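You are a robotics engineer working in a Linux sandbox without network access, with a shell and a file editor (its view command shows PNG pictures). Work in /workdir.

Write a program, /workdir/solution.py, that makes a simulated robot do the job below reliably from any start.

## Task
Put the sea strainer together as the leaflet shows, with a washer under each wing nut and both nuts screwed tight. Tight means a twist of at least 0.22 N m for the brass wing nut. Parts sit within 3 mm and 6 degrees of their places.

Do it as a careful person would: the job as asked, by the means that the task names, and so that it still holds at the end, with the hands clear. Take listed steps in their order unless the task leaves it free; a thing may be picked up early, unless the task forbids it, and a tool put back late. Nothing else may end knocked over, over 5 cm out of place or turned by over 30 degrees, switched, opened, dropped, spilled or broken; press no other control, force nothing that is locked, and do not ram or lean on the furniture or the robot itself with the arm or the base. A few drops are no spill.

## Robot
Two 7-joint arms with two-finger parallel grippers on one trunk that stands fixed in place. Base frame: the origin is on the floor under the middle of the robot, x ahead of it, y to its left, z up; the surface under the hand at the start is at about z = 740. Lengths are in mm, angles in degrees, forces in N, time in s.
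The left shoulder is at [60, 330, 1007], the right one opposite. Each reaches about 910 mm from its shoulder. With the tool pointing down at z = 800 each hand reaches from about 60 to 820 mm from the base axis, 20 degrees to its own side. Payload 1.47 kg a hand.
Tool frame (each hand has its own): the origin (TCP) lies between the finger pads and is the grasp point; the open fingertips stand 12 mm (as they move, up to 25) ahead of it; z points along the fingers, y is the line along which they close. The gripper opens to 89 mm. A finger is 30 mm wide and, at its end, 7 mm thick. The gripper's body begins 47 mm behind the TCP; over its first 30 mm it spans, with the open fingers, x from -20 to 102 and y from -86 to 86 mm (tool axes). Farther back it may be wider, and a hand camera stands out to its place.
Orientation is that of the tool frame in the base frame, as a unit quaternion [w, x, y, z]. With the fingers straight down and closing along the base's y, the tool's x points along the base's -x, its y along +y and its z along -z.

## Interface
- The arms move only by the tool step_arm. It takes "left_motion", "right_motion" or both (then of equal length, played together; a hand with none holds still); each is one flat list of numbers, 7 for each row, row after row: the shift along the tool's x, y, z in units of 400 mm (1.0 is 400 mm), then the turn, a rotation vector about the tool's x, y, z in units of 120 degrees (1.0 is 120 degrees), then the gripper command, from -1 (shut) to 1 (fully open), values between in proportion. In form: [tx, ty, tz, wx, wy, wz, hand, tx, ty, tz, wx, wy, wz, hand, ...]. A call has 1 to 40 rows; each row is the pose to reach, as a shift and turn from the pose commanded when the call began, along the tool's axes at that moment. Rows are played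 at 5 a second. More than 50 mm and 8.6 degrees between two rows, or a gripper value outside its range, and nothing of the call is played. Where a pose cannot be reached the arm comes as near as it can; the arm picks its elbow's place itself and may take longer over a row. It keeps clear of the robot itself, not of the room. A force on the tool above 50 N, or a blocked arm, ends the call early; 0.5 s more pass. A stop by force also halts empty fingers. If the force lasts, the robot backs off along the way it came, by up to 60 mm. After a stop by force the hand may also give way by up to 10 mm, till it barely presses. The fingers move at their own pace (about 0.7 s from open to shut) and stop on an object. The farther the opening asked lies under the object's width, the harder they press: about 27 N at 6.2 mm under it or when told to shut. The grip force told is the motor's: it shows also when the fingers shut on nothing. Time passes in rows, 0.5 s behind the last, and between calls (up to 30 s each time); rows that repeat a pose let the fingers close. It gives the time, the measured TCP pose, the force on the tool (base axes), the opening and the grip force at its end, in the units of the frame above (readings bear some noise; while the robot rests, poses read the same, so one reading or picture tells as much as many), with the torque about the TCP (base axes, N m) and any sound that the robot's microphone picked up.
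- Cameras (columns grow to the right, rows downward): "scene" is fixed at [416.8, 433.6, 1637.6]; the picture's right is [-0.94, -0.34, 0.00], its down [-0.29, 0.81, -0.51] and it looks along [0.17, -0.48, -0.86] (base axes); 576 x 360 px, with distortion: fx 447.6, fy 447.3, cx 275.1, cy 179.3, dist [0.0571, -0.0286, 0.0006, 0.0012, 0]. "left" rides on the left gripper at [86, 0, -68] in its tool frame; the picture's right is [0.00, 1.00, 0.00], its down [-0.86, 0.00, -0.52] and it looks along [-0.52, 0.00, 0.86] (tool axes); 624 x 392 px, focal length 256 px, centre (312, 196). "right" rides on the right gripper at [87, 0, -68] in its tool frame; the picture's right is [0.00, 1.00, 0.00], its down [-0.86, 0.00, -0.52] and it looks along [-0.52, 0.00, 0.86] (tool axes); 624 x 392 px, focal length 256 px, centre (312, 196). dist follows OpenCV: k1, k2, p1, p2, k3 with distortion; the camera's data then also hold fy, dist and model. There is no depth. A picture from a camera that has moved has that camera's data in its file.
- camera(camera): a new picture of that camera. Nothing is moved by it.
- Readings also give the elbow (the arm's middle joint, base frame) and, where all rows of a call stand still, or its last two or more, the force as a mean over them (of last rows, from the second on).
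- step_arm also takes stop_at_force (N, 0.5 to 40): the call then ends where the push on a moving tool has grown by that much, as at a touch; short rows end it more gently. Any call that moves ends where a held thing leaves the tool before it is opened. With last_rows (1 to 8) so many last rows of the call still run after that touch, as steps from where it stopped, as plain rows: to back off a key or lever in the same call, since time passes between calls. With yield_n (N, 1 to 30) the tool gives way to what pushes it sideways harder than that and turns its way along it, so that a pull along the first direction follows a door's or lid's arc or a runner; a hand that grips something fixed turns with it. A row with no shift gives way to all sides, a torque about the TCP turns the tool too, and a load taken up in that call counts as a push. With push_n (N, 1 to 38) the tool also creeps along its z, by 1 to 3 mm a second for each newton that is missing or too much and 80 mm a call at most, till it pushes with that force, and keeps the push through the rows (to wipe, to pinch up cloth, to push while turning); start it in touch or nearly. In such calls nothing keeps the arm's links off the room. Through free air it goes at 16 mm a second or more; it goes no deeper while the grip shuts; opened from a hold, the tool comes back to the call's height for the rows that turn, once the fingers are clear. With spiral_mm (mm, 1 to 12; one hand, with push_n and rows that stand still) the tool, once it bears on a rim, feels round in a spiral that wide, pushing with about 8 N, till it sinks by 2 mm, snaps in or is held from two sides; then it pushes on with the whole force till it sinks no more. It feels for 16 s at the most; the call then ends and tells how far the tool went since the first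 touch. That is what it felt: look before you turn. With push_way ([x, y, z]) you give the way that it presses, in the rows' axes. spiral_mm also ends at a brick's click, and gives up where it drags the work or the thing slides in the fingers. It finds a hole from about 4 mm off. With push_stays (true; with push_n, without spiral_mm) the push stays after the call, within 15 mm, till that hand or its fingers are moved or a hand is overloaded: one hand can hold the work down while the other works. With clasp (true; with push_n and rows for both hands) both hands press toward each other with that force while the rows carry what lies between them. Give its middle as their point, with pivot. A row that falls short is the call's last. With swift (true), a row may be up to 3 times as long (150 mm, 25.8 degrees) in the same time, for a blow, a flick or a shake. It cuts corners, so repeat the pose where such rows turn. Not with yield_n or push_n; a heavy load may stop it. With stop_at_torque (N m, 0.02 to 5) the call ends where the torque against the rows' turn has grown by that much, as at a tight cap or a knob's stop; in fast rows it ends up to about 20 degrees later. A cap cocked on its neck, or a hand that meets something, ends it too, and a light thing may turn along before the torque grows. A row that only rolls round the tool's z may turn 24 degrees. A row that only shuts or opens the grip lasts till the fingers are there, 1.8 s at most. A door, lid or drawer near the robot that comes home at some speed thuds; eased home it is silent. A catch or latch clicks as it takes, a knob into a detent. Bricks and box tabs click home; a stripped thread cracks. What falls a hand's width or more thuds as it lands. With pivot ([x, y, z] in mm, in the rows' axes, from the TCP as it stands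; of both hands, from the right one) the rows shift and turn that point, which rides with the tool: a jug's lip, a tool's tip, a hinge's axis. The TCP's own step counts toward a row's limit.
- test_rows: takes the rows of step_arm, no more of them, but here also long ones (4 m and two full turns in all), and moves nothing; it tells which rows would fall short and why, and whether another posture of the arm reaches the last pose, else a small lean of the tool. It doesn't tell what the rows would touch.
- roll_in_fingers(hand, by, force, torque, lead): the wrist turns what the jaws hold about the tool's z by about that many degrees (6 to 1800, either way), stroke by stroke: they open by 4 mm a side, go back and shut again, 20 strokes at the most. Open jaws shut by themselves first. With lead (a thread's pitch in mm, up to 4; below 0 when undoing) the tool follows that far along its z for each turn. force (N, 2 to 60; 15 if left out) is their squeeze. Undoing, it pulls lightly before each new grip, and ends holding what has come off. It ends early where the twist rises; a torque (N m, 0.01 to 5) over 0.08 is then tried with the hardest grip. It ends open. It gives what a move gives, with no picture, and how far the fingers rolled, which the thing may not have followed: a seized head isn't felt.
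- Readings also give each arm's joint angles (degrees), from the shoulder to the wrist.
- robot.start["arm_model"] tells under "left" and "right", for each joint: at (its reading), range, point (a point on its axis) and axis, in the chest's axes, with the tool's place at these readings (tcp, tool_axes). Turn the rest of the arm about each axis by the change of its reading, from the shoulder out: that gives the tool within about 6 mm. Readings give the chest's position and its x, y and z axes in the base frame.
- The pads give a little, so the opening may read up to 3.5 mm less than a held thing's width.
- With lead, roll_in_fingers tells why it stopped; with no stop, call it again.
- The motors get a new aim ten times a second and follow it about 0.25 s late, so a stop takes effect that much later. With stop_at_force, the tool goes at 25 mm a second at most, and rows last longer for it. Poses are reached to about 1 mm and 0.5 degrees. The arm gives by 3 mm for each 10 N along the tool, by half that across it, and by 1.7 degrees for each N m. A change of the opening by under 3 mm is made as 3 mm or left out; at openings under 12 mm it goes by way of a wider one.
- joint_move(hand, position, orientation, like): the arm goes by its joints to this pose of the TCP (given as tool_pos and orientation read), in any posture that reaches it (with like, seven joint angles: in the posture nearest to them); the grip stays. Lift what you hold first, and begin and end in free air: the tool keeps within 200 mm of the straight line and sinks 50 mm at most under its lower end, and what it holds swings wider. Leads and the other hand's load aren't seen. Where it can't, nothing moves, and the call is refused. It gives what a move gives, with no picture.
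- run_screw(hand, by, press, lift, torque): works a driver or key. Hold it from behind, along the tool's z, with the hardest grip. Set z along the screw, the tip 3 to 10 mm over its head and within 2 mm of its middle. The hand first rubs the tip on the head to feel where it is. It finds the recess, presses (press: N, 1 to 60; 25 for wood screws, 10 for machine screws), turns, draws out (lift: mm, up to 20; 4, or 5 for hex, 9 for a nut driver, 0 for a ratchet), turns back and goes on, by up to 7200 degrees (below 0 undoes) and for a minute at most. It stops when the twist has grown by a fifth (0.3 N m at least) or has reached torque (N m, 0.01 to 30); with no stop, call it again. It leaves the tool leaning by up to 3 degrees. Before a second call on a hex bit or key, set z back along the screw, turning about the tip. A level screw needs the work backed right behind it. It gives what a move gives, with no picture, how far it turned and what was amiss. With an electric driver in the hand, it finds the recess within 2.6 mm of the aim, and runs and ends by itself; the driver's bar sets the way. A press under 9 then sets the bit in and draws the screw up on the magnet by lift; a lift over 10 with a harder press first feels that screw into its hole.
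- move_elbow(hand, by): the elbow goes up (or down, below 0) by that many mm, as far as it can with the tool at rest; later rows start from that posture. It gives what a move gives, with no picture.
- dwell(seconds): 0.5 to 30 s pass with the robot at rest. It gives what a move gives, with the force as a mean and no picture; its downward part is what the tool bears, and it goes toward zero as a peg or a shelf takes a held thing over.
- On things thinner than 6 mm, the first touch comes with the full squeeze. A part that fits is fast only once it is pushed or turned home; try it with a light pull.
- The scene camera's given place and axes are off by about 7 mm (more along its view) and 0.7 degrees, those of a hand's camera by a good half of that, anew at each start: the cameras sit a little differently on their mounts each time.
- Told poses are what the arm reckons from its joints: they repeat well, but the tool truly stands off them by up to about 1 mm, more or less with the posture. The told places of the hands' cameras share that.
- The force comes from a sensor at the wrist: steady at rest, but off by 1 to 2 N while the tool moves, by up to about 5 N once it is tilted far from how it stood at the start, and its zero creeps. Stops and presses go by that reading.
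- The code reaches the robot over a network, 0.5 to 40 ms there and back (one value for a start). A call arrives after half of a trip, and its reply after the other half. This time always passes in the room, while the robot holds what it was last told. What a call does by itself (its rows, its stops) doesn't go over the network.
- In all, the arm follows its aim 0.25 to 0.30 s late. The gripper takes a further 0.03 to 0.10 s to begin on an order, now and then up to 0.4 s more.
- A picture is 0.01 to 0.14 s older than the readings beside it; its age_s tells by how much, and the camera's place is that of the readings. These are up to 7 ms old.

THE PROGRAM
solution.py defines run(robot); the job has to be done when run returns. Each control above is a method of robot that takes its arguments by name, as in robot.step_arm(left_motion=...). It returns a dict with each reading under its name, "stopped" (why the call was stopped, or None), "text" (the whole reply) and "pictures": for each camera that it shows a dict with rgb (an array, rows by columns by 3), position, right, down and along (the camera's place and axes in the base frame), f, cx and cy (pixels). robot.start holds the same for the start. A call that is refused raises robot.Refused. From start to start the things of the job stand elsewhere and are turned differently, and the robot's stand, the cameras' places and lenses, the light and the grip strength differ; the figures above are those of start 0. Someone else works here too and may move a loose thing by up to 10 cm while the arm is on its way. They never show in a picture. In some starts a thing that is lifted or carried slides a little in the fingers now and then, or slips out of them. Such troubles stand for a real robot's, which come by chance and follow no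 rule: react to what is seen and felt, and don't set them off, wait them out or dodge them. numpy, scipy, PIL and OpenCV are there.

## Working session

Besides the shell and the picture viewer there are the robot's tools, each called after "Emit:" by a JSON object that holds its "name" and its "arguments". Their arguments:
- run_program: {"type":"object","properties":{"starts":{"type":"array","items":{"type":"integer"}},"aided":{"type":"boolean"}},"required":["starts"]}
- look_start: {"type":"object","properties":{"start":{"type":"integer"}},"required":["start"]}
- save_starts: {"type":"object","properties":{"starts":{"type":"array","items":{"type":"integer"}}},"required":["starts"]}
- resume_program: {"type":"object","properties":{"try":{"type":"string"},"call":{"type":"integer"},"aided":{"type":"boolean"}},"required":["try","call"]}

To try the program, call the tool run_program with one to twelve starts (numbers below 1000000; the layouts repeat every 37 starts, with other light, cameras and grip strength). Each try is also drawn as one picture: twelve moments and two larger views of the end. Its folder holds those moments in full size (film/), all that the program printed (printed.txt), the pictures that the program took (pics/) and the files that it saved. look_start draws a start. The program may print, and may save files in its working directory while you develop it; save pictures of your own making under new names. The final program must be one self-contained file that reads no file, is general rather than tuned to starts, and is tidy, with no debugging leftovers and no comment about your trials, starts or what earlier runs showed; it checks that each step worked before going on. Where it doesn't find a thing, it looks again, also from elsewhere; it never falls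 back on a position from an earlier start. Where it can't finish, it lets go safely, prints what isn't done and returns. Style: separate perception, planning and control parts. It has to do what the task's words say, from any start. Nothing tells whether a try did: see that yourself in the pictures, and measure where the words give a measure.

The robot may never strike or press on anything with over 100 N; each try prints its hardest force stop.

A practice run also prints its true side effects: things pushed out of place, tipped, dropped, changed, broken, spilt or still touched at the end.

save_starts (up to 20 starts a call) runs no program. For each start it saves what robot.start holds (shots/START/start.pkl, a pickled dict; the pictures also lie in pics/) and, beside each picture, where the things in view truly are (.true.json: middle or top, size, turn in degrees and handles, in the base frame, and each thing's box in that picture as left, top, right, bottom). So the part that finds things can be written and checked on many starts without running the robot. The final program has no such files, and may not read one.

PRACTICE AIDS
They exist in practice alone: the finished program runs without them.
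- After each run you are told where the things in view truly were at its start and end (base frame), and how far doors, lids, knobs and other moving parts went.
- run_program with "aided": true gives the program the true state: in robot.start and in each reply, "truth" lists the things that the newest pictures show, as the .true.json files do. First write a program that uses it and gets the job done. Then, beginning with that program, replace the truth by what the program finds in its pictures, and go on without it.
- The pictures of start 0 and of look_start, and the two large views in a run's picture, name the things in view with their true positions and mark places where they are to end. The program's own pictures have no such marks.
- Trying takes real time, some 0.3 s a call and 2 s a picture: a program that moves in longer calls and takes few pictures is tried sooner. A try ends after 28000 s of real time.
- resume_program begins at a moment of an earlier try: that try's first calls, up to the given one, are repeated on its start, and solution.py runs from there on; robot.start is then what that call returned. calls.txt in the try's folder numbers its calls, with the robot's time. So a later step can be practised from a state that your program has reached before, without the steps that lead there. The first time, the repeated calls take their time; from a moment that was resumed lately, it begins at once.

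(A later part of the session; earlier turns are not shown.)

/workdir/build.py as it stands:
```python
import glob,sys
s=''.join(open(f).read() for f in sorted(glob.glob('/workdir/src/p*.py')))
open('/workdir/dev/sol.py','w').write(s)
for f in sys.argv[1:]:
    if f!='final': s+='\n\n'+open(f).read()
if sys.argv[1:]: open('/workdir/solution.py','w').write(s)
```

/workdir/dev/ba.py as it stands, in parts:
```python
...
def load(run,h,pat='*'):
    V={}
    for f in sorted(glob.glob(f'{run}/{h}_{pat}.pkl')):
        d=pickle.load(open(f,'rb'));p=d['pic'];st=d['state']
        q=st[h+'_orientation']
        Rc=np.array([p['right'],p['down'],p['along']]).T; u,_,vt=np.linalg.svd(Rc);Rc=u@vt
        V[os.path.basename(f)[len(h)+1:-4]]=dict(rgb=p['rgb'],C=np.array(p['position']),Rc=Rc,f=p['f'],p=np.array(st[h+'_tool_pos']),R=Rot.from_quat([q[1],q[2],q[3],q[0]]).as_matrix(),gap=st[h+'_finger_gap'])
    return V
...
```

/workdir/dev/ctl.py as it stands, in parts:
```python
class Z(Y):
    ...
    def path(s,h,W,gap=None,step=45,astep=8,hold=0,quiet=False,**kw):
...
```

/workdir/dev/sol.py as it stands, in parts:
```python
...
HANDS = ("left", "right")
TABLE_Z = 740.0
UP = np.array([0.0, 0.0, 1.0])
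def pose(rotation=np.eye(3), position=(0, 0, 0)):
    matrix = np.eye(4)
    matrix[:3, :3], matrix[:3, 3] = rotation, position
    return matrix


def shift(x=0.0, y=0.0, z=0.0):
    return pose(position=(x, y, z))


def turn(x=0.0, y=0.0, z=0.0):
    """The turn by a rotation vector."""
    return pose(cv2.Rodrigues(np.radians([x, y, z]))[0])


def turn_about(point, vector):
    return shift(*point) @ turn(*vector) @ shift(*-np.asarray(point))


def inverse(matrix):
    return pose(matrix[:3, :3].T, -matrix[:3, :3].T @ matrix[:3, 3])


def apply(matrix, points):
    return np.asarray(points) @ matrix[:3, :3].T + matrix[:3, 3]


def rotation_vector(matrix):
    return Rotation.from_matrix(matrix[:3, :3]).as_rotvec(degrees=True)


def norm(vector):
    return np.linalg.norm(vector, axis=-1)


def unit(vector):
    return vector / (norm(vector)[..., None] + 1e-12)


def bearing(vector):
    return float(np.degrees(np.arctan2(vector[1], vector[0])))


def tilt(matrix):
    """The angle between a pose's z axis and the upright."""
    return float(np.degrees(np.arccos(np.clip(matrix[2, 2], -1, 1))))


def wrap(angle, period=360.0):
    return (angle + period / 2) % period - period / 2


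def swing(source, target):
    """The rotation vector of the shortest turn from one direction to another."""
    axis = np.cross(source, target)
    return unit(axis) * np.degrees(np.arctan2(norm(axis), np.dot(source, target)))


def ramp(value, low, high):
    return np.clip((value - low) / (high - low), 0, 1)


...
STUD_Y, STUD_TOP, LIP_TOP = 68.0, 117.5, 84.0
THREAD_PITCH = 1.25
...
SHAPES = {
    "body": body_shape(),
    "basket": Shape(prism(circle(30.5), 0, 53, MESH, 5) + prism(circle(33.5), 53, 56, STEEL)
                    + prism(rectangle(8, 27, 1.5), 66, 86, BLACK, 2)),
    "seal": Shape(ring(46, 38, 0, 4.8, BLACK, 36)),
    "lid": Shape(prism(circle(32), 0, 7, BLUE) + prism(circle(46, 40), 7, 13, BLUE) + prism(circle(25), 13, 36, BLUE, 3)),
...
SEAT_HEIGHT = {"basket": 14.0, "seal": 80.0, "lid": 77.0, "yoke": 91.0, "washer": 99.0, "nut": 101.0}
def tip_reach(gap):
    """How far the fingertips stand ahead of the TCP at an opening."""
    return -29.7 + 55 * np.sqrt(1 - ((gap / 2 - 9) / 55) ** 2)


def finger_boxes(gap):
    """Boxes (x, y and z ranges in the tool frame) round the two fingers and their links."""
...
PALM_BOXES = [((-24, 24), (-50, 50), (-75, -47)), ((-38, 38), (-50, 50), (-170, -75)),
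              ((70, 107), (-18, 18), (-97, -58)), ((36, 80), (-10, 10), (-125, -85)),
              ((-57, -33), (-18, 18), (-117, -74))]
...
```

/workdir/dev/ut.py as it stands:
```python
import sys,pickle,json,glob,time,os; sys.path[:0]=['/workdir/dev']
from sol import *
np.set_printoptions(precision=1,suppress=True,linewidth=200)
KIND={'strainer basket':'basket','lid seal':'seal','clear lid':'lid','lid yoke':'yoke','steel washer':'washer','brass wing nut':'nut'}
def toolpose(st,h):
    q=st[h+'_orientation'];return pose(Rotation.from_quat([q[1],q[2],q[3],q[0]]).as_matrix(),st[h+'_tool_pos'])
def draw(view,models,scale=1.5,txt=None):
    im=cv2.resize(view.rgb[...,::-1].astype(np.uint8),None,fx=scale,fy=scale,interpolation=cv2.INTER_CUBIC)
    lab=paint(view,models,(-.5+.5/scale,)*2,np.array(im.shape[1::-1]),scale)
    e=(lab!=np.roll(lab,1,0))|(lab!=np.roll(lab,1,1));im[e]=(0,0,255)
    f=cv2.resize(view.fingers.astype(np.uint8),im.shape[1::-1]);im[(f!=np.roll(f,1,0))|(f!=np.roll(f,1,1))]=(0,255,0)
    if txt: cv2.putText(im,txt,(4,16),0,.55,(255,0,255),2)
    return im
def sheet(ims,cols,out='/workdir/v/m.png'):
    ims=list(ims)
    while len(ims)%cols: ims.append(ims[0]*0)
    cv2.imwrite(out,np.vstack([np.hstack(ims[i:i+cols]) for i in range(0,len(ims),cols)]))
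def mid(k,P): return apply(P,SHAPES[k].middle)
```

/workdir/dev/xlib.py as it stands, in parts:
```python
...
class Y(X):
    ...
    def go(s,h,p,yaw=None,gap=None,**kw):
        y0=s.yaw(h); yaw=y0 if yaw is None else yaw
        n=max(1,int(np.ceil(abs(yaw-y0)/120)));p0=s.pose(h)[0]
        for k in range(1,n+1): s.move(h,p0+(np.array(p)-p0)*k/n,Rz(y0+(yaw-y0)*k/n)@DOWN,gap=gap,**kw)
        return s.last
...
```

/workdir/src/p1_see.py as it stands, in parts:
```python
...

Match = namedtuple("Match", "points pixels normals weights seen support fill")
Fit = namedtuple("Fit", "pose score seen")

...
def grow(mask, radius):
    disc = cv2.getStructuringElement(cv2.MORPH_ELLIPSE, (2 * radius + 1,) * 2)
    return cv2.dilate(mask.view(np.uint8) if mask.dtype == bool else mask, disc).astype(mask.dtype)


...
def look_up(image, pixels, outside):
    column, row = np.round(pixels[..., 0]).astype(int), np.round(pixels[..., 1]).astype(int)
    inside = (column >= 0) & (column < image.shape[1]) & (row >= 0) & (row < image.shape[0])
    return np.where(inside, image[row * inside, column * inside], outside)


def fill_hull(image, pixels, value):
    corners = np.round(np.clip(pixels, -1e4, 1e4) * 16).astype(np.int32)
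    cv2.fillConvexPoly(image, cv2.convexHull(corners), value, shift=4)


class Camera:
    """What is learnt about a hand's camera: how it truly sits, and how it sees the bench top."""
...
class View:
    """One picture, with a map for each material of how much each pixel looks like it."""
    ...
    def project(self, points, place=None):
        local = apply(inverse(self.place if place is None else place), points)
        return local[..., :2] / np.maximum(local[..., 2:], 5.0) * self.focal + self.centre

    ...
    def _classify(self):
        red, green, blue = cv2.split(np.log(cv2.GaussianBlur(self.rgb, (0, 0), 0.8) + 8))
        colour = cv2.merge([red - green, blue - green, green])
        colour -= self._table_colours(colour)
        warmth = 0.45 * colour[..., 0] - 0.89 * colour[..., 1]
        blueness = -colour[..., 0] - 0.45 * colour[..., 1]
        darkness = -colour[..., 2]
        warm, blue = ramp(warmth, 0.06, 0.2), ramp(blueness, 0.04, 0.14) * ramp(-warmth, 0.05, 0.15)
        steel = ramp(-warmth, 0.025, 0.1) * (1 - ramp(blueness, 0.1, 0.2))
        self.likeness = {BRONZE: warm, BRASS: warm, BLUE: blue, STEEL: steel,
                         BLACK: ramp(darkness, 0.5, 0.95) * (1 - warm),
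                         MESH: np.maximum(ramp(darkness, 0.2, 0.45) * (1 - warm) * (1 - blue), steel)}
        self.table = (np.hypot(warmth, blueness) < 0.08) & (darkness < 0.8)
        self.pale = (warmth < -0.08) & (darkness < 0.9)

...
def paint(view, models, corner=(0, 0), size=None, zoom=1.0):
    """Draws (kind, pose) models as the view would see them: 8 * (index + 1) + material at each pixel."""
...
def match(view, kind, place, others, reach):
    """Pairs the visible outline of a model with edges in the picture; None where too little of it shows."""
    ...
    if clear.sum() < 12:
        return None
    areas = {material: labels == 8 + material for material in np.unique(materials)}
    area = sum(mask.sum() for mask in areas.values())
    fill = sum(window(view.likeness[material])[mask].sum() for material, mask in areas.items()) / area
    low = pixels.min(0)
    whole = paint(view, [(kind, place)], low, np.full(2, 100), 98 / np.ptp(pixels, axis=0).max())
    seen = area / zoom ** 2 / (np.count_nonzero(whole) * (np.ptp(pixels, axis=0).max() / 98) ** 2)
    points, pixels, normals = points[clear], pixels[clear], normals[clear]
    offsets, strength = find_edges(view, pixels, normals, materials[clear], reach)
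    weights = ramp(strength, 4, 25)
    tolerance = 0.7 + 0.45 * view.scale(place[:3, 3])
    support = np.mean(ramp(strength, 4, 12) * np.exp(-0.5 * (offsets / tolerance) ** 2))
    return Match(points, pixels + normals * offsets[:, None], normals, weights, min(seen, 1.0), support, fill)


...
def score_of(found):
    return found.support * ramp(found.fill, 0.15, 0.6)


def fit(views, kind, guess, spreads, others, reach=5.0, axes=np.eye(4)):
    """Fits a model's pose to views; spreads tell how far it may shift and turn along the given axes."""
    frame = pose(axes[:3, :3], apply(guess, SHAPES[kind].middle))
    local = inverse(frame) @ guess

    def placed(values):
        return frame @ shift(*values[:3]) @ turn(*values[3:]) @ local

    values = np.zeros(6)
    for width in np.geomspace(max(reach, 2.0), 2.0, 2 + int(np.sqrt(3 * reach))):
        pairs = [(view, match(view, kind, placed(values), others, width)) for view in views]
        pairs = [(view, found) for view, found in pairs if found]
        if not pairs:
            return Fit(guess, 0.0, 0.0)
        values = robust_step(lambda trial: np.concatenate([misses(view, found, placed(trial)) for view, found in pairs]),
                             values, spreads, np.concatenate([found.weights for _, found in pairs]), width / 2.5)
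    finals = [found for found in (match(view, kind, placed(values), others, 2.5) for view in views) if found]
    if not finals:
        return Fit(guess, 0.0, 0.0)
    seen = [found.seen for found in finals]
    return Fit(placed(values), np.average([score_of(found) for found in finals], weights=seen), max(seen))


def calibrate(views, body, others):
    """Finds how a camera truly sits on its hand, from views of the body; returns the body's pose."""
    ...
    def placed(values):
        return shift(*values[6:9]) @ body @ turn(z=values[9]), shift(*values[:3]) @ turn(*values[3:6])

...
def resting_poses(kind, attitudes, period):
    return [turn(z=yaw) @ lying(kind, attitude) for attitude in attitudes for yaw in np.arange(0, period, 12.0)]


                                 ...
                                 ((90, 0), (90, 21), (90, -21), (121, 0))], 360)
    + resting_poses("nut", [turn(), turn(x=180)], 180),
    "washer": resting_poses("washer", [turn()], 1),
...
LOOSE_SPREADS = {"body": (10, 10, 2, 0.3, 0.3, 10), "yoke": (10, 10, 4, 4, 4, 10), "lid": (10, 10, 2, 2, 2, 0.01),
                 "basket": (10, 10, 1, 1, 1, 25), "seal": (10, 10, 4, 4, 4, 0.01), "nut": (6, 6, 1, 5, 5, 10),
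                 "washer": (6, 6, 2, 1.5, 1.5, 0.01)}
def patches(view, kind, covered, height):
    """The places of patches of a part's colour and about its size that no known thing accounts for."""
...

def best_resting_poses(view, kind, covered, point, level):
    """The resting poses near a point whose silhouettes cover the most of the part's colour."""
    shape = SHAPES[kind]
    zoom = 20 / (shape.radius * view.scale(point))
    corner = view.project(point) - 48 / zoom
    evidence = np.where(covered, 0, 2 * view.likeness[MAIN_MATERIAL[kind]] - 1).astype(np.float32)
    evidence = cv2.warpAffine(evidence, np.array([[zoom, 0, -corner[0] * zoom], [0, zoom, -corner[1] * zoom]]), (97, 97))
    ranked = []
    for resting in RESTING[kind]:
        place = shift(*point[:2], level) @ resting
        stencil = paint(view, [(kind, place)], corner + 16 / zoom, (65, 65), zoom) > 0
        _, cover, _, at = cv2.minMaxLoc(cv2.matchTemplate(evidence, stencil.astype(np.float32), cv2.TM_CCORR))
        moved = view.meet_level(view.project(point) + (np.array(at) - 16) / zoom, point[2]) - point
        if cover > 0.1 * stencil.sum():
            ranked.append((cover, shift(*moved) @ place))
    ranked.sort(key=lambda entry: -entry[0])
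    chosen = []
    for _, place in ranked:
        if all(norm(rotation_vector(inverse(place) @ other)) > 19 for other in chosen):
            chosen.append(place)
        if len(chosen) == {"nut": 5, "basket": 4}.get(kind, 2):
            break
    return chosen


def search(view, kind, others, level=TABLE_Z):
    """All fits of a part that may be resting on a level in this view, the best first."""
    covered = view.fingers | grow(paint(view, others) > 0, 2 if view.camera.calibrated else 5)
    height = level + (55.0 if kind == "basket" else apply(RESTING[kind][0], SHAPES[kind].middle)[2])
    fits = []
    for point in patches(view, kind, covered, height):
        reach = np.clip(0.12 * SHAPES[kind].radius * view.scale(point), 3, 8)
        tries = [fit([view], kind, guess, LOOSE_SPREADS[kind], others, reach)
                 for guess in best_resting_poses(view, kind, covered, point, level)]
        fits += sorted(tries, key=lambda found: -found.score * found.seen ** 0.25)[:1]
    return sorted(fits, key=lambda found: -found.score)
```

View /workdir/v/m.png

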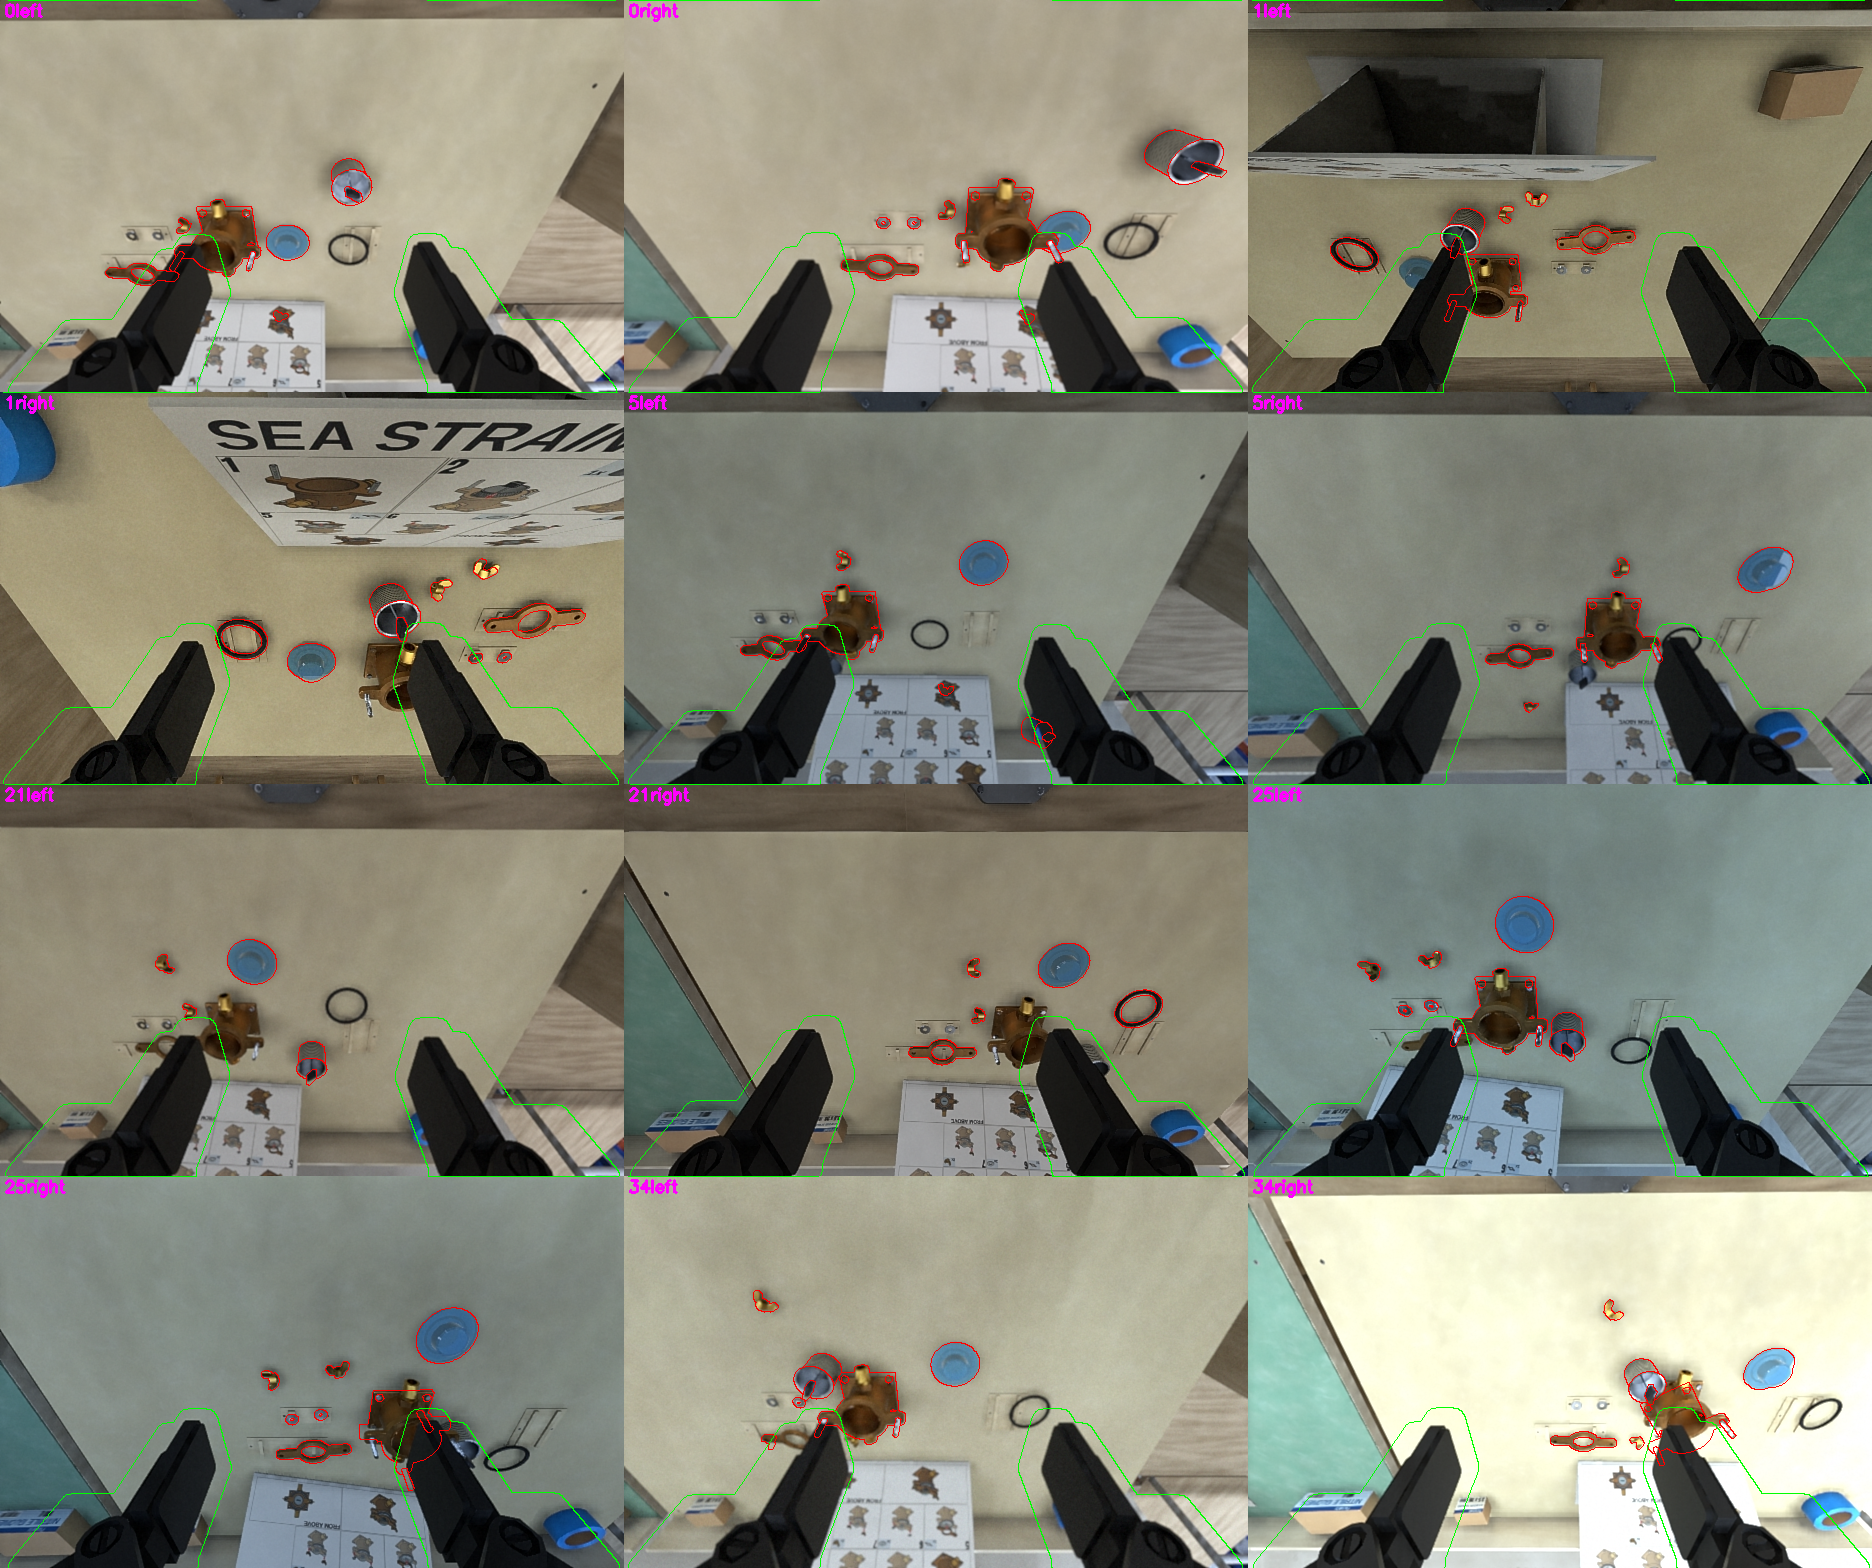

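```bash
cd /workdir; cat runs/*/printed.txt | grep -oE "\['[^]]*\]" | sed -E 's/-?[0-9]+(\.[0-9]+)?/N/g' | sort | uniq -c | sort -rn | head -20; grep -h "STOP" runs/*/printed.txt | sed -E 's/-?[0-9]+(\.[0-9]+)?/N/g' | sort | uniq -c; python - <<'E'
import pickle,numpy as np
C=[];
for n in range(37):
    s=pickle.load(open(f'shots/{n}/start.pkl','rb'));C.append([*s['chest position'],*s['left_tool_pos'],*s['right_tool_pos']])
print(np.min(C,0),np.max(C,0)); print(s['arm_model']['right'])
E
sed -n 1,60p dev/e6.py; tail -5 runs/018_start7/calls.txt | cut -c1-200
```

```text
     15 ['stopped in row N (right hand): the held thing left the tool; the commanded pose is now the measured one']
     13 ['stopped in row N (right hand): the torque grew by the amount asked; the commanded pose is now the measured one']
      2 ['the right tool went since the first touch: [N, N, N]
      1 ['stops so far: N, the hardest at N N']
      1 ['stops so far: N, the hardest at N N', 'stopped in row N (right hand): the held thing left the tool; the commanded pose is now the measured one']
      1 ['stops so far: N, the hardest at N N', 'stopped in row N (right hand): the force on the tool passed its limit at N N (the readings are from after the stop); the commanded pose is now the measured one']
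      1 ['stopped', 'text', 'taken', 'truth', 'pictures']
      1 ['stopped in row N (left hand): the held thing left the tool; the commanded pose is now the measured one']
      1 ['heard: thud']
[-2.0000e-01 -2.0000e-01  1.0068e+03  3.2600e+02  6.8100e+01  1.0304e+03
  3.4000e+02 -5.5940e+02  1.0307e+03] [ 2.0000e-01  2.0000e-01  1.0072e+03  5.1760e+02  2.7220e+02  1.1392e+03
  4.4570e+02 -6.0800e+01  1.1380e+03]
{'at': [54.82, -19.56, -16.57, 113.03, -5.51, 85.77, -140.41], 'range': [[-175.0, 175.0], [-116.0, 118.0], [-175.0, 175.0], [-3.0, 181.0], [-175.0, 175.0], [-95.0, 178.0], [-175.0, 175.0]], 'point': [[60.0, -330.0, 0.0], [60.0, -330.0, 0.0], [3.5, -410.2, 276.1], [43.0, -380.0, 292.9], [315.5, -164.6, 344.8], [315.5, -164.6, 344.8], [374.1, -116.2, 247.8]], 'axis': [[0.0, 0.0, 1.0], [-0.8173, 0.5762, 0.0], [-0.1929, -0.2736, 0.9423], [-0.6286, 0.7719, 0.0955], [0.7689, 0.6352, -0.0733], [-0.6369, 0.7709, -0.0003], [0.0006, 0.0001, -1.0]], 'slides': [False, False, False, False, False, False, False], 'tcp': [374.2, -116.2, 98.0], 'tool_axes': [[-1.0, 0.0006, -0.0006], [0.0006, 1.0, 0.0001], [0.0006, 0.0001, -1.0]]}
def run(robot):
    x=Z(robot);h='right';B=np.array([570.2,10.1,0]);V=lambda *a:np.array(a,float)
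    x.g[h]=52/44.5-1
    for k in range(4):
        T=x.truth('nut',h);t=min(T,key=lambda t:t['centre'][0]);c=V(*t['centre']);yaw=t['yaw']
        u=V(np.sin(np.radians(yaw)),-np.cos(np.radians(yaw)),0)
        ty=pickyaw(h,yaw+90,360,180);R=Rz(ty)@DOWN
        g=c*[1,1,0]+u*3
        x.path(h,[(g+[0,0,800],R)],gap=52)
        x.path(h,[(g+[0,0,742+24.3],R)],step=10,stop_at_force=4);x.grip(h,0);x.shot(h,f'n{k}_grip');x.path(h,[(g+[0,0,790],R)],step=8);x.shot(h,f'n{k}_held');x.truth('nut',h)
        x.path(h,[(g+[0,0,850],R),(g+[0,0,790],R)]);x.truth('nut',h)
        if k<3 or x.last[h+'_finger_gap']<30:
            x.path(h,[(g+[0,0,760],R)],step=3,stop_at_force=3);x.grip(h,52);x.path(h,[(g+[0,0,800],R)])
    x.path(h,[(g+[0,0,850],R)])
    R=Rz(-170)@DOWN;s=V(480,-250,0)
    x.path(h,[(s+[0,0,850],R)])
    R=R@Ry(60);print(R)
    x.path(h,[(s+[0,0,850],R)]);x.truth('nut',h);x.shot(h,f'n{k}_tilt');x.shot('left',f'n{k}_tiltl')
    print(x.last['right_joint angles'],x.last['right_elbow'])
    x.path(h,[(s+[0,0,790],R)]);x.path(h,[(s+[0,0,755],R)],step=1.5,stop_at_force=3);x.truth('nut',h);x.shot(h,f'n{k}_down');print(x.last['right_joint angles'],x.last['right_elbow'])
    x.grip(h,52);x.truth('nut',h);x.path(h,[(x.cmd[h][0]+[0,0,60],R)]);x.shot(h,f'n{k}_stood');x.truth('nut',h)
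268 318.7 s step_arm
269 321.2 s step_arm
270 322.8 s step_arm
271 322.8 s camera
272 323.8 s step_arm
```

```bash
cd /workdir; python - <<'E'
s=open('src/p1_see.py').read()
s=s.replace('"points pixels normals weights seen support fill")','"points pixels normals weights seen support fill ground")')
s=s.replace('Fit = namedtuple("Fit", "pose score seen")','Fit = namedtuple("Fit", "pose score seen ground", defaults=(0.0, 0.0, 0.0))')
s=s.replace('return Fit(guess, 0.0, 0.0)','return Fit(guess)')
s=s.replace('''    return Fit(placed(values), np.average([score_of(found) for found in finals], weights=seen), max(seen))''',
'''    score = np.average([score_of(found) for found in finals], weights=seen)
    return Fit(placed(values), score, max(seen), max(found.ground for found in finals))''')
s=s.replace('''    points, pixels, normals = points[clear], pixels[clear], normals[clear]
''','''    around = look_up(view.table, (pixels + 4 * normals)[clear & (beyond == 0)], False)
    points, pixels, normals = points[clear], pixels[clear], normals[clear]
''')
s=s.replace('''    return Match(points, pixels + normals * offsets[:, None], normals, weights, min(seen, 1.0), support, fill)''',
'''    return Match(points, pixels + normals * offsets[:, None], normals, weights, min(seen, 1.0), support, fill,
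                 around.mean() if len(around) else 1.0)''')
s=s.replace('''        warm, blue = ramp(warmth, 0.06, 0.2), ramp(blueness, 0.04, 0.14) * ramp(-warmth, 0.05, 0.15)
''','''        warm = ramp(warmth, 0.06, 0.2)
        blue = ramp(blueness, 0.04, 0.14) * ramp(-warmth, 0.05, 0.15) * (1 - ramp(blueness, 0.5, 0.65))
''')
s=s.replace('BLACK: ramp(darkness, 0.5, 0.95)','BLACK: ramp(darkness, 0.3, 0.8)')
s=s.replace('''+ resting_poses("nut", [turn(), turn(x=180)], 180),''','''+ resting_poses("nut", [turn()], 180),''')
s=s.replace('''def best_resting_poses(''','''def accounted_for(view, models):
    return view.fingers | grow(paint(view, models) > 0, 2 if view.camera.calibrated else 5)


def best_resting_poses(''')
s=s.replace('''    covered = view.fingers | grow(paint(view, others) > 0, 2 if view.camera.calibrated else 5)
''','''    covered = accounted_for(view, others)
''')
s=s.replace('''def search(view, kind, others, level=TABLE_Z):''','''def search(view, kind, others, level=TABLE_Z, wanted=lambda point: True):''')
s=s.replace('''    for point in patches(view, kind, covered, height):
''','''    for point in filter(wanted, patches(view, kind, covered, height)):
''')
open('src/p1_see.py','w').write(s)
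E
cat > src/p2_world.py <<'E'


# ======================================================================================
# Perception: what is known of the bench
# ======================================================================================

LOOSE, HELD, SEATED = "loose", "held", "seated"
GRID_CORNER, GRID_SHAPE, GRID_CELL = np.array([170.0, -750.0]), (200, 300), 5.0
FOUND_SCORE, KEPT_SCORE = 0.58, 0.45


class Ground:
    """An upper bound on the height of unknown things, cut down along each ray that runs free."""

    LEVELS = (0, 12, 25, 45, 70, 100, 135, 170, 205, 240)
    TALLEST = 275.0

    def __init__(self):
        self.cells = GRID_CORNER + GRID_CELL * (np.dstack(np.indices(GRID_SHAPE)) + 0.5)
        self.height = np.full(GRID_SHAPE, self.TALLEST, np.float32)
        self.viewed = np.zeros(GRID_SHAPE, bool)
        self.bare_looks = np.zeros(GRID_SHAPE)
        self.marked_looks = np.zeros(GRID_SHAPE)

    @property
    def smooth(self):
        """Where the top is bare and shows no edge of a rest or the like."""
        return (self.bare_looks > 0) & (self.marked_looks <= 0.2 * self.bare_looks)

    def carve(self, view, models):
        known = np.zeros(view.fingers.shape, np.uint8)
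        for kind, place in models:
            fill_hull(known, view.project(apply(place, SHAPES[kind].points)), 1)
        known = grow(known > 0, 4)
        table = self._large_patches(view.table | known, 4000)
        tall = self._hulls(self._large_patches(view.pale & ~known & ~view.fingers, 1200))
        bench = np.zeros(table.shape, np.uint8)
        if table.any():
            fill_hull(bench, cv2.findNonZero((table & ~view.fingers).view(np.uint8))[:, 0], 1)
        free = ~grow(~(table | ((bench == 0) & ~grow(tall, 6))) | view.fingers, 1)
        for level in self.LEVELS:
            unsure = self.height > level
            pixels = view.project(np.c_[self.cells[unsure], np.full(unsure.sum(), TABLE_Z + level)])
            self.height[unsure] = np.where(look_up(free, pixels, False), level, self.height[unsure])
        points = np.dstack([self.cells, np.full(GRID_SHAPE, TABLE_Z)])
        pixels = view.project(points)
        self.viewed |= look_up(~view.fingers, pixels, False)
        bare = look_up(view.table & table & ~grow(known | view.fingers, 5), pixels, False)
        bare &= norm(points - view.place[:3, 3]) < 2 * view.focal
        self.bare_looks += bare
        self.marked_looks += bare & look_up(self._marks(view), pixels, False)

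    @staticmethod
    def _large_patches(mask, area):
        mask = grow(~grow(~mask, 1), 1)
        _, labels, stats, _ = cv2.connectedComponentsWithStats(mask.view(np.uint8))
        return mask & (stats[:, cv2.CC_STAT_AREA] > area)[labels]

    @staticmethod
    def _hulls(mask):
        filled = np.zeros(mask.shape, np.uint8)
        for contour in cv2.findContours(grow(mask, 2).view(np.uint8), cv2.RETR_EXTERNAL, cv2.CHAIN_APPROX_SIMPLE)[0]:
            fill_hull(filled, contour[:, 0], 1)
        return filled > 0

    @staticmethod
    def _marks(view):
        shade = np.log(view.rgb.mean(2) + 8)
        detail = abs(cv2.GaussianBlur(shade, (0, 0), 1.0) - cv2.GaussianBlur(shade, (0, 0), 2.5))
        return grow(detail > max(0.012, 7 * np.median(detail)), 2)


class Part:
    """A loose part of the strainer; its pose is None while its place is not known."""

    def __init__(self, kind):
        self.kind, self.state = kind, LOOSE
        self.pose, self.score, self.views = None, 0.0, []
        self.last_place = None
        self.failed_grips = []
        self.stud = None

    @property
    def middle(self):
        return apply(self.pose, SHAPES[self.kind].middle)

    def put(self, place, score=1.0, views=()):
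        self.pose, self.score, self.views = place, score, list(views)
        self.last_place = self.middle

    def forget(self):
        self.state, self.pose, self.views = LOOSE, None, []


class World:
    """The body, the parts and the ground, kept up to date with every view."""

    def __init__(self):
        self.cameras = {hand: Camera() for hand in HANDS}
        self.ground = Ground()
        self.body, self.body_rating = None, 0.0
        self.parts = [Part(kind) for kind in ("yoke", "lid", "basket", "seal", "nut", "nut", "washer", "washer")]
        self.ruled_out = []

    def models(self, skip=None):
        known = [(part.kind, part.pose) for part in self.parts if part.pose is not None and part is not skip]
        return known if self.body is None else [("body", self.body)] + known

    def seat(self, kind, stud=None, body=None):
        """Where a part belongs; stud is +1 or -1 for the parts that go on a stud."""
        return (self.body if body is None else body) @ shift(0, (stud or 0) * STUD_Y, SEAT_HEIGHT[kind])

    def seated(self, kind, stud=None):
        return next((part for part in self.parts if (part.kind, part.state, part.stud) == (kind, SEATED, stud)), None)

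    def by_body(self, point, within=105.0):
        return norm(point[:2] - self.body[:2, 3]) < within

    def spot_body(self, view):
        """Takes the body's pose from this view if it shows it better than any before."""
        for found in search(view, "body", []):
            if found.score * found.seen > max(self.body_rating, 0.12) and found.ground > 0.4:
                self.body, self.body_rating = found.pose, found.score * found.seen
        self.ground.carve(view, self.models())

    def body_in(self, view):
        """The body's pose as this view shows it, which takes out the small errors of the arm's posture."""
        found = fit([view], "body", self.body, (0.8, 0.8, 0.3, 0.01, 0.01, 0.3), self.models()[1:], 4.0)
        return found.pose if found.score > 0.35 else self.body

    def update(self, view):
        for part in self.parts:
            if part.state == LOOSE and part.pose is not None:
                self._follow(part, view)
        for kind in dict.fromkeys(part.kind for part in self.parts):
            self._discover(kind, view)
        self.ground.carve(view, self.models())

    def _follow(self, part, view):
        """Refines a known part's pose, or gives the part up for lost where the view shows it is not there."""
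        kind, others, middle = part.kind, self.models(part), part.middle
        here = match(view, kind, part.pose, others, 3.0)
        scale = view.scale(middle)
        if here is None or here.seen < 0.45 or scale < 0.45:
            return
        best_scale = max((earlier.scale(middle) for earlier in part.views), default=0.0)
        if scale < 0.6 * best_scale:
            if here.fill < 0.08 and here.seen > 0.8 and scale > 0.7:
                part.forget()
            return
        level = max(apply(part.pose, SHAPES[kind].points)[:, 2].min(), TABLE_Z)
        guesses = [part.pose] + best_resting_poses(view, kind, accounted_for(view, others), middle, level)
        reach = np.clip(4 * scale, 3, 8)
        fits = sorted((fit([view], kind, guess, LOOSE_SPREADS[kind], others, reach) for guess in guesses),
                      key=lambda found: -found.score * found.seen ** 0.25)
        if fits[0].score < KEPT_SCORE:
            if here.seen > 0.65 or here.fill < 0.15:
                self.ruled_out.append((kind, middle, scale))
                part.forget()
            return
        views = sorted(part.views[-5:], key=lambda earlier: -earlier.scale(middle))[:2] + [view]
        if len(views) > 1:
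            joint = max((fit(views, kind, found.pose, LOOSE_SPREADS[kind], others, 3.0) for found in fits[:3]),
                        key=lambda found: found.score)
            if fit([view], kind, joint.pose, (0.3,) * 6, others, 2.0).score > fits[0].score - 0.08:
                part.put(joint.pose, joint.score, part.views + [view])
                return
        part.put(fits[0].pose, fits[0].score, [view])

    def _discover(self, kind, view):
        """Searches the view for parts of a kind that are missing or were only poorly seen."""
        def open_parts():
            return sorted((part for part in self.parts if part.kind == kind and part.state == LOOSE
                           and (part.pose is None or part.score < 0.7)), key=lambda part: part.pose is not None)

        def plausible(point):
            return not any(ruled == kind and norm(point[:2] - place[:2]) < 25 and view.scale(point) < 0.7 * scale
                           for ruled, place, scale in self.ruled_out)

        if not open_parts():
            return
        others = self.models()
        fits = [found for found in search(view, kind, others, wanted=plausible) if found.ground > 0.5]
        if any(part.last_place is not None for part in open_parts()):
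            for level in {80.0, SEAT_HEIGHT[kind], SEAT_HEIGHT[kind] + 18}:
                fits += search(view, kind, others, TABLE_Z + level, lambda point: self.by_body(point) and plausible(point))
        taken = []
        for found in sorted(fits, key=lambda found: -found.score):
            middle = apply(found.pose, SHAPES[kind].middle)
            if (found.score < FOUND_SCORE or found.seen < 0.55 or not open_parts()
                    or any(norm(view.project(middle) - pixel) < 12 for pixel in taken)):
                continue
            part = open_parts()[0]
            if part.pose is None or found.score > part.score + 0.15:
                part.put(found.pose, found.score, [view])
                taken.append(view.project(middle))

    def in_hand(self, part, view, grip):
        """Fits a held part, which is expected at the pose grip in the tool's frame."""
        others, spreads = self.models(part), (3.0, 0.5, 1.0, 1.0, 5.0, 3.0)
        pads = shift(z=20.0)

        def attempt(change):
            guess = view.tool @ pads @ change @ inverse(pads) @ grip
            return fit([view], part.kind, guess, spreads, others, 7.0, view.tool)

        best = attempt(np.eye(4))
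        if best.score < 0.7:
            changes = [shift(x=x, z=z) for x, z in ((6, 0), (-6, 0), (0, 4), (12, 0), (-12, 0))]
            changes += [turn(y=angle) for angle in (12, -12, 28, -28)]
            if part.kind == "nut":
                changes += [turn(x=angle) for angle in (25, -25, 70, -70, 110, -110)]
            other = max(map(attempt, changes), key=lambda found: found.score)
            best = other if other.score > best.score + 0.05 else best
        return best

    def on_seat(self, part, views, guess):
        """Fits a part that was let go on the body; returns the fit and its pose in its seat's frame."""
        body = self.body_in(views[-1])
        spreads = (2.0, 2.0, 2.0, 2.0, 2.0, 5.0)
        if part.stud:
            spreads = (0.4, 0.4, 3.0, 2.0, 2.0, 15.0)
        found = fit(views, part.kind, body @ inverse(self.body) @ guess, spreads, self.models(part), 6.0)
        return found, inverse(self.seat(part.kind, part.stud, body)) @ found.pose
E
cat > src/p3_plan.py <<'E'


# ======================================================================================
# Planning: reach, room, grips and ways
# ======================================================================================

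SIDE = {"left": 1.0, "right": -1.0}
SHOULDER = {hand: np.array([60.0, 330.0 * side, 1007.0]) for hand, side in SIDE.items()}
UPPER_ARM, FOREARM, WRIST_OFFSET, WRIST_TO_TCP = 297.7, 351.1, 76.0, 246.8
LONGEST_STRETCH = UPPER_ARM + FOREARM - 5.0
ROLL_RANGE = (15.0, 325.0)
DOWN = pose(np.diag([-1.0, 1.0, -1.0]))
FULLY_OPEN = 89.0

# A way to take a part, in its own frame: the point between the pads, the line along which they close,
# how far the tips go past that point, and the openings on the part and on the way to it.
Pinch = namedtuple("Pinch", "point across depth width opening may_seat", defaults=(True,))
Plan = namedtuple("Plan", "hand part tool pinch seats cost")


def wrist_of(hand, tools):
    """The wrist's centre for tool poses, when the arm is to be stretched least."""
    axis = tools[..., :3, 2]
    on_axis = tools[..., :3, 3] - WRIST_TO_TCP * axis
    back = SHOULDER[hand] - on_axis
    return on_axis + WRIST_OFFSET * unit(back - axis * (back * axis).sum(-1)[..., None])


def outward(hand, tools):
    """The bearing of the wrist from the shoulder."""
    way = tools[..., :3, 3] - WRIST_TO_TCP * tools[..., :3, 2] - SHOULDER[hand]
    return np.degrees(np.arctan2(way[..., 1], way[..., 0]))


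def heading_of(tools):
    """How far tools are turned about the upright, their lean left aside."""
    x, z = tools[..., :3, 0], tools[..., :3, 2]
    level = x + (x[..., 2] / (1 - z[..., 2]))[..., None] * (z - UP)
    return np.degrees(np.arctan2(-level[..., 1], -level[..., 0]))


def roll_of(hand, tools):
    """The turn of the wrist's last joint; at 0 the camera stands toward the shoulder."""
    return (SIDE[hand] * (heading_of(tools) - outward(hand, tools)) + 10) % 360 - 10


def tool_pose(hand, point, roll, lean=0.0, back=0.0):
    """A tool that points at a point from some way back, leaning toward its shoulder."""
    way = bearing(np.asarray(point) - SHOULDER[hand])
    return shift(*point) @ turn(z=way) @ turn(y=-lean) @ turn(z=SIDE[hand] * roll) @ DOWN @ shift(z=-back)


def strain(hand, tools):
    """How awkward tool poses are for an arm; infinite where it cannot take them."""
    stretch = norm(wrist_of(hand, tools) - SHOULDER[hand])
    way, axis, roll = np.radians(outward(hand, tools)), tools[..., :3, 2], roll_of(hand, tools)
    ahead = np.degrees(np.arcsin(np.clip(axis[..., 0] * np.cos(way) + axis[..., 1] * np.sin(way), -1, 1)))
    aside = np.degrees(np.arcsin(np.clip(abs(axis[..., 1] * np.cos(way) - axis[..., 0] * np.sin(way)), 0, 1)))
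    spare_roll = np.minimum(roll - ROLL_RANGE[0], ROLL_RANGE[1] - roll) - 0.5 * aside
    across = np.maximum(-SIDE[hand] * np.degrees(way) - 50, 0)
    cost = (25 * ramp(stretch, LONGEST_STRETCH - 45, LONGEST_STRETCH) + 10 * ramp(-stretch, -300, -210)
            + 6 * ramp(-spare_roll, -25, 0) + 0.4 * np.maximum(aside - 20, 0) + 0.3 * np.maximum(-ahead - 15, 0) + across)
    return np.where((stretch < LONGEST_STRETCH) & (stretch > 200) & (spare_roll > 0) & (across < 22), cost, np.inf)


def lean_of(tools):
    return np.degrees(np.arccos(np.clip(-tools[..., 2, 2], -1, 1)))


def box_points(boxes, spacing):
    """Points all over the faces of boxes."""
    clouds = []
    for ranges in boxes:
        axes = [np.linspace(a, b, int(np.ceil(abs(b - a) / spacing)) + 1) for a, b in ranges]
        grid = np.stack(np.meshgrid(*axes, indexing="ij"), -1)
        inner = np.zeros(grid.shape[:3], bool)
        inner[1:-1, 1:-1, 1:-1] = True
        clouds.append(grid[~inner])
    return np.vstack(clouds)


class Space:
    """The heights of all that a hand must keep clear of, as it stands now."""

    CELL = GRID_CELL / 2

    def __init__(self, world, skip=None):
        unknown = np.where(world.ground.height > 30, world.ground.height, 0)
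        self.arm_heights = self._finer(grow(unknown * world.ground.viewed, 12))
        heights = np.zeros(self.arm_heights.shape, np.float32)
        solids = [points[start:start + count] for kind, place in world.models(skip)
                  for points in [apply(place, SHAPES[kind].points)]
                  for start, count in zip(SHAPES[kind].starts, SHAPES[kind].counts)]
        for points in sorted(solids, key=lambda points: points[:, 2].max()):
            fill_hull(heights, ((points[:, :2] - GRID_CORNER) / self.CELL - 0.5)[:, ::-1], points[:, 2].max() - TABLE_Z)
        self.heights = np.maximum(heights, self._finer(grow(unknown, 1)))
        self.near_heights, self.wide_heights = grow(self.heights, 1), grow(self.heights, 3)

    @staticmethod
    def _finer(image):
        return cv2.resize(image, None, fx=2, fy=2, interpolation=cv2.INTER_NEAREST)

    def _over(self, heights, points, outside):
        cells = ((points[..., :2] - GRID_CORNER) / self.CELL - 0.5)[..., ::-1]
        return (points[..., 2] - TABLE_Z - look_up(heights, cells, outside)).min(-1)

    def clearance(self, hand, tools, gap, load=None, snug=False):
        """How far each tool pose could sink before the hand, its arm or its load met something."""
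        def carried(points):
            return points @ np.swapaxes(tools[..., :3, :3], -1, -2) + tools[..., None, :3, 3]

        boxes = finger_boxes(gap)
        tips = box_points(boxes[:2] + boxes[4:6], 6.0)
        rest = box_points(boxes[2:4] + boxes[6:] + PALM_BOXES, 13.0)
        room = np.minimum(self._over(self.heights if snug else self.near_heights, carried(tips), Ground.TALLEST),
                          self._over(self.near_heights if snug else self.wide_heights, carried(rest), Ground.TALLEST) - 4)
        if load is not None:
            room = np.minimum(room, self._over(self.wide_heights, carried(load), Ground.TALLEST))
        wrist = wrist_of(hand, tools)
        back = SHOULDER[hand] - wrist
        stretch, back = norm(back)[..., None], unit(back)
        along = np.minimum((stretch ** 2 + FOREARM ** 2 - UPPER_ARM ** 2) / (2 * stretch), FOREARM)
        forearm = back * along + unit(UP - back * back[..., 2:]) * np.sqrt(FOREARM ** 2 - along ** 2)
        links = np.concatenate([wrist[..., None, :] + forearm[..., None, :] * np.linspace(0, 0.8, 6)[:, None],
                                carried(np.array([(0, 0, -200.0), (0, 0, -260.0)]))], axis=-2)
        return np.minimum(room, self._over(self.arm_heights, links, 0.0) - 58)


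def route(hand, start, start_roll, goal, space, gap, load=None, margin=18.0):
    """The legs of a way over all obstacles: straight up, across, straight down. None if there is none."""
    ends = (start, goal)
    leans = [swing(-UP, tool[:3, 2]) for tool in ends]
    rolls = (start_roll, roll_of(hand, goal))
    headings = [outward(hand, tool) + SIDE[hand] * roll for tool, roll in zip(ends, rolls)]
    length = max(norm(goal[:3, 3] - start[:3, 3]), 1.5 * abs(headings[1] - headings[0]), 2 * norm(leans[1] - leans[0]))
    shares = np.linspace(0, 1, int(length / 10) + 2)

    def between(pair, share):
        return pair[0] + (pair[1] - pair[0]) * share

    tools = np.array([shift(*between((start[:3, 3], goal[:3, 3]), share)) @ turn(*between(leans, share))
                      @ turn(z=between(headings, share)) @ DOWN for share in shares])
    for _ in range(3):
        lifts = np.maximum(margin - space.clearance(hand, tools, gap, load), 0)
        lifts = (lifts - 12.0 * abs(np.subtract.outer(*[np.arange(len(tools))] * 2))).max(1)
        tools[:, 2, 3] += np.minimum(np.maximum.accumulate(lifts), np.maximum.accumulate(lifts[::-1])[::-1])
        way = wrist_of(hand, tools) - SHOULDER[hand]
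        excess = norm(way[:, :2]) - np.sqrt(np.maximum((LONGEST_STRETCH + 3) ** 2 - way[:, 2] ** 2, 0))
        if excess.max() < 0.5:
            return [[tools[0]], list(tools[1:]), [goal]]
        if excess[-1] > 3 or excess[0] > 8:
            return None
        tools[:, :2, 3] -= unit(way[:, :2]) * np.maximum(excess, 0)[:, None]
    return None


def viewpoints(hand, point, distance, space, roll, aside=0.0):
    """Tool poses from which the hand's camera sees a point, the handiest and nearest to a roll first."""
    rolls = np.clip(roll + np.arange(-300, 301, 30.0), ROLL_RANGE[0] + 12, ROLL_RANGE[1] - 12)
    options = [(turned, lean) for turned in np.unique(rolls) for lean in (0, 10, 20, 32, 45)]
    tools = np.array([tool_pose(hand, point, turned, lean, distance) @ shift(y=aside) for turned, lean in options])
    lifts = np.maximum(20 - space.clearance(hand, tools, FULLY_OPEN), 0)
    tools[:, 2, 3] += lifts
    costs = strain(hand, tools) + 0.25 * lifts + [0.6 * lean + 0.25 * abs(turned - roll) for turned, lean in options]
    return [(costs[i], tools[i]) for i in np.argsort(costs) if np.isfinite(costs[i])]


def pinches(kind, place):
    x, y = np.eye(3)[:2]
    compass = [turn(z=angle)[:3, 0] for angle in range(0, 360, 15)]
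    upright = tilt(place) < 35
    level = compass[:12] if tilt(place) > 165 else [unit(np.cross(UP, place[2, :3]))]
    if kind == "basket":
        return ([Pinch((0, 0, 78), x, 9.0, 8.0, 32.0)] if upright
                else [Pinch((0, 0, 30), way, 9.0, 61.0, 89.0, False) for way in level])
    if kind == "seal":
        return [Pinch(40.5 * way + (0, 0, 2.4), way, 2.6, 10.5, 29.0) for way in compass]
    if kind == "lid":
        return ([Pinch((0, 0, 24), way, 8.0, 50.0, 70.0) for way in compass[:12]] if upright
                else [Pinch((0, 0, 3.5), way, 3.0, 64.0, 84.0, False) for way in level])
    if kind == "yoke":
        return ([Pinch((0, 0, 4), x, 3.3, 70.0, 89.0)]
                + [Pinch((0, side * 52, 4), y, 3.3, 56.0, 72.0, False) for side in (1, -1)]
                + [Pinch((0, side * 50, 4), x, 3.3, 24.0, 44.0, False) for side in (1, -1)])
    if kind == "washer":
        return [Pinch((0, 0, 1), way, 4.8, 23.5, 36.0) for way in compass[:12]]
    if upright:
        return [Pinch((0, 0, 6), y, 3.5, 17.5, 34.0)]
    return [Pinch((0, 0, 17), unit(x - place[2, :3] * place[2, 0]), 7.0, 38.6, 54.0, False)]


def grips(kind, place):
    """Tool poses that pinch a part, leaning about the closing line by several angles, with their pinches."""
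    floor = {"lid": 14.0}.get(kind, -5.0 if kind == "washer" else 0.0) if tilt(place) < 35 else -100.0
    leans = (0,) if kind == "washer" else (0, 8, -8, 16, -16, 25, -25, 35, -35)
    for pinch in pinches(kind, place):
        across, point = place[:3, :3] @ pinch.across, apply(place, pinch.point)
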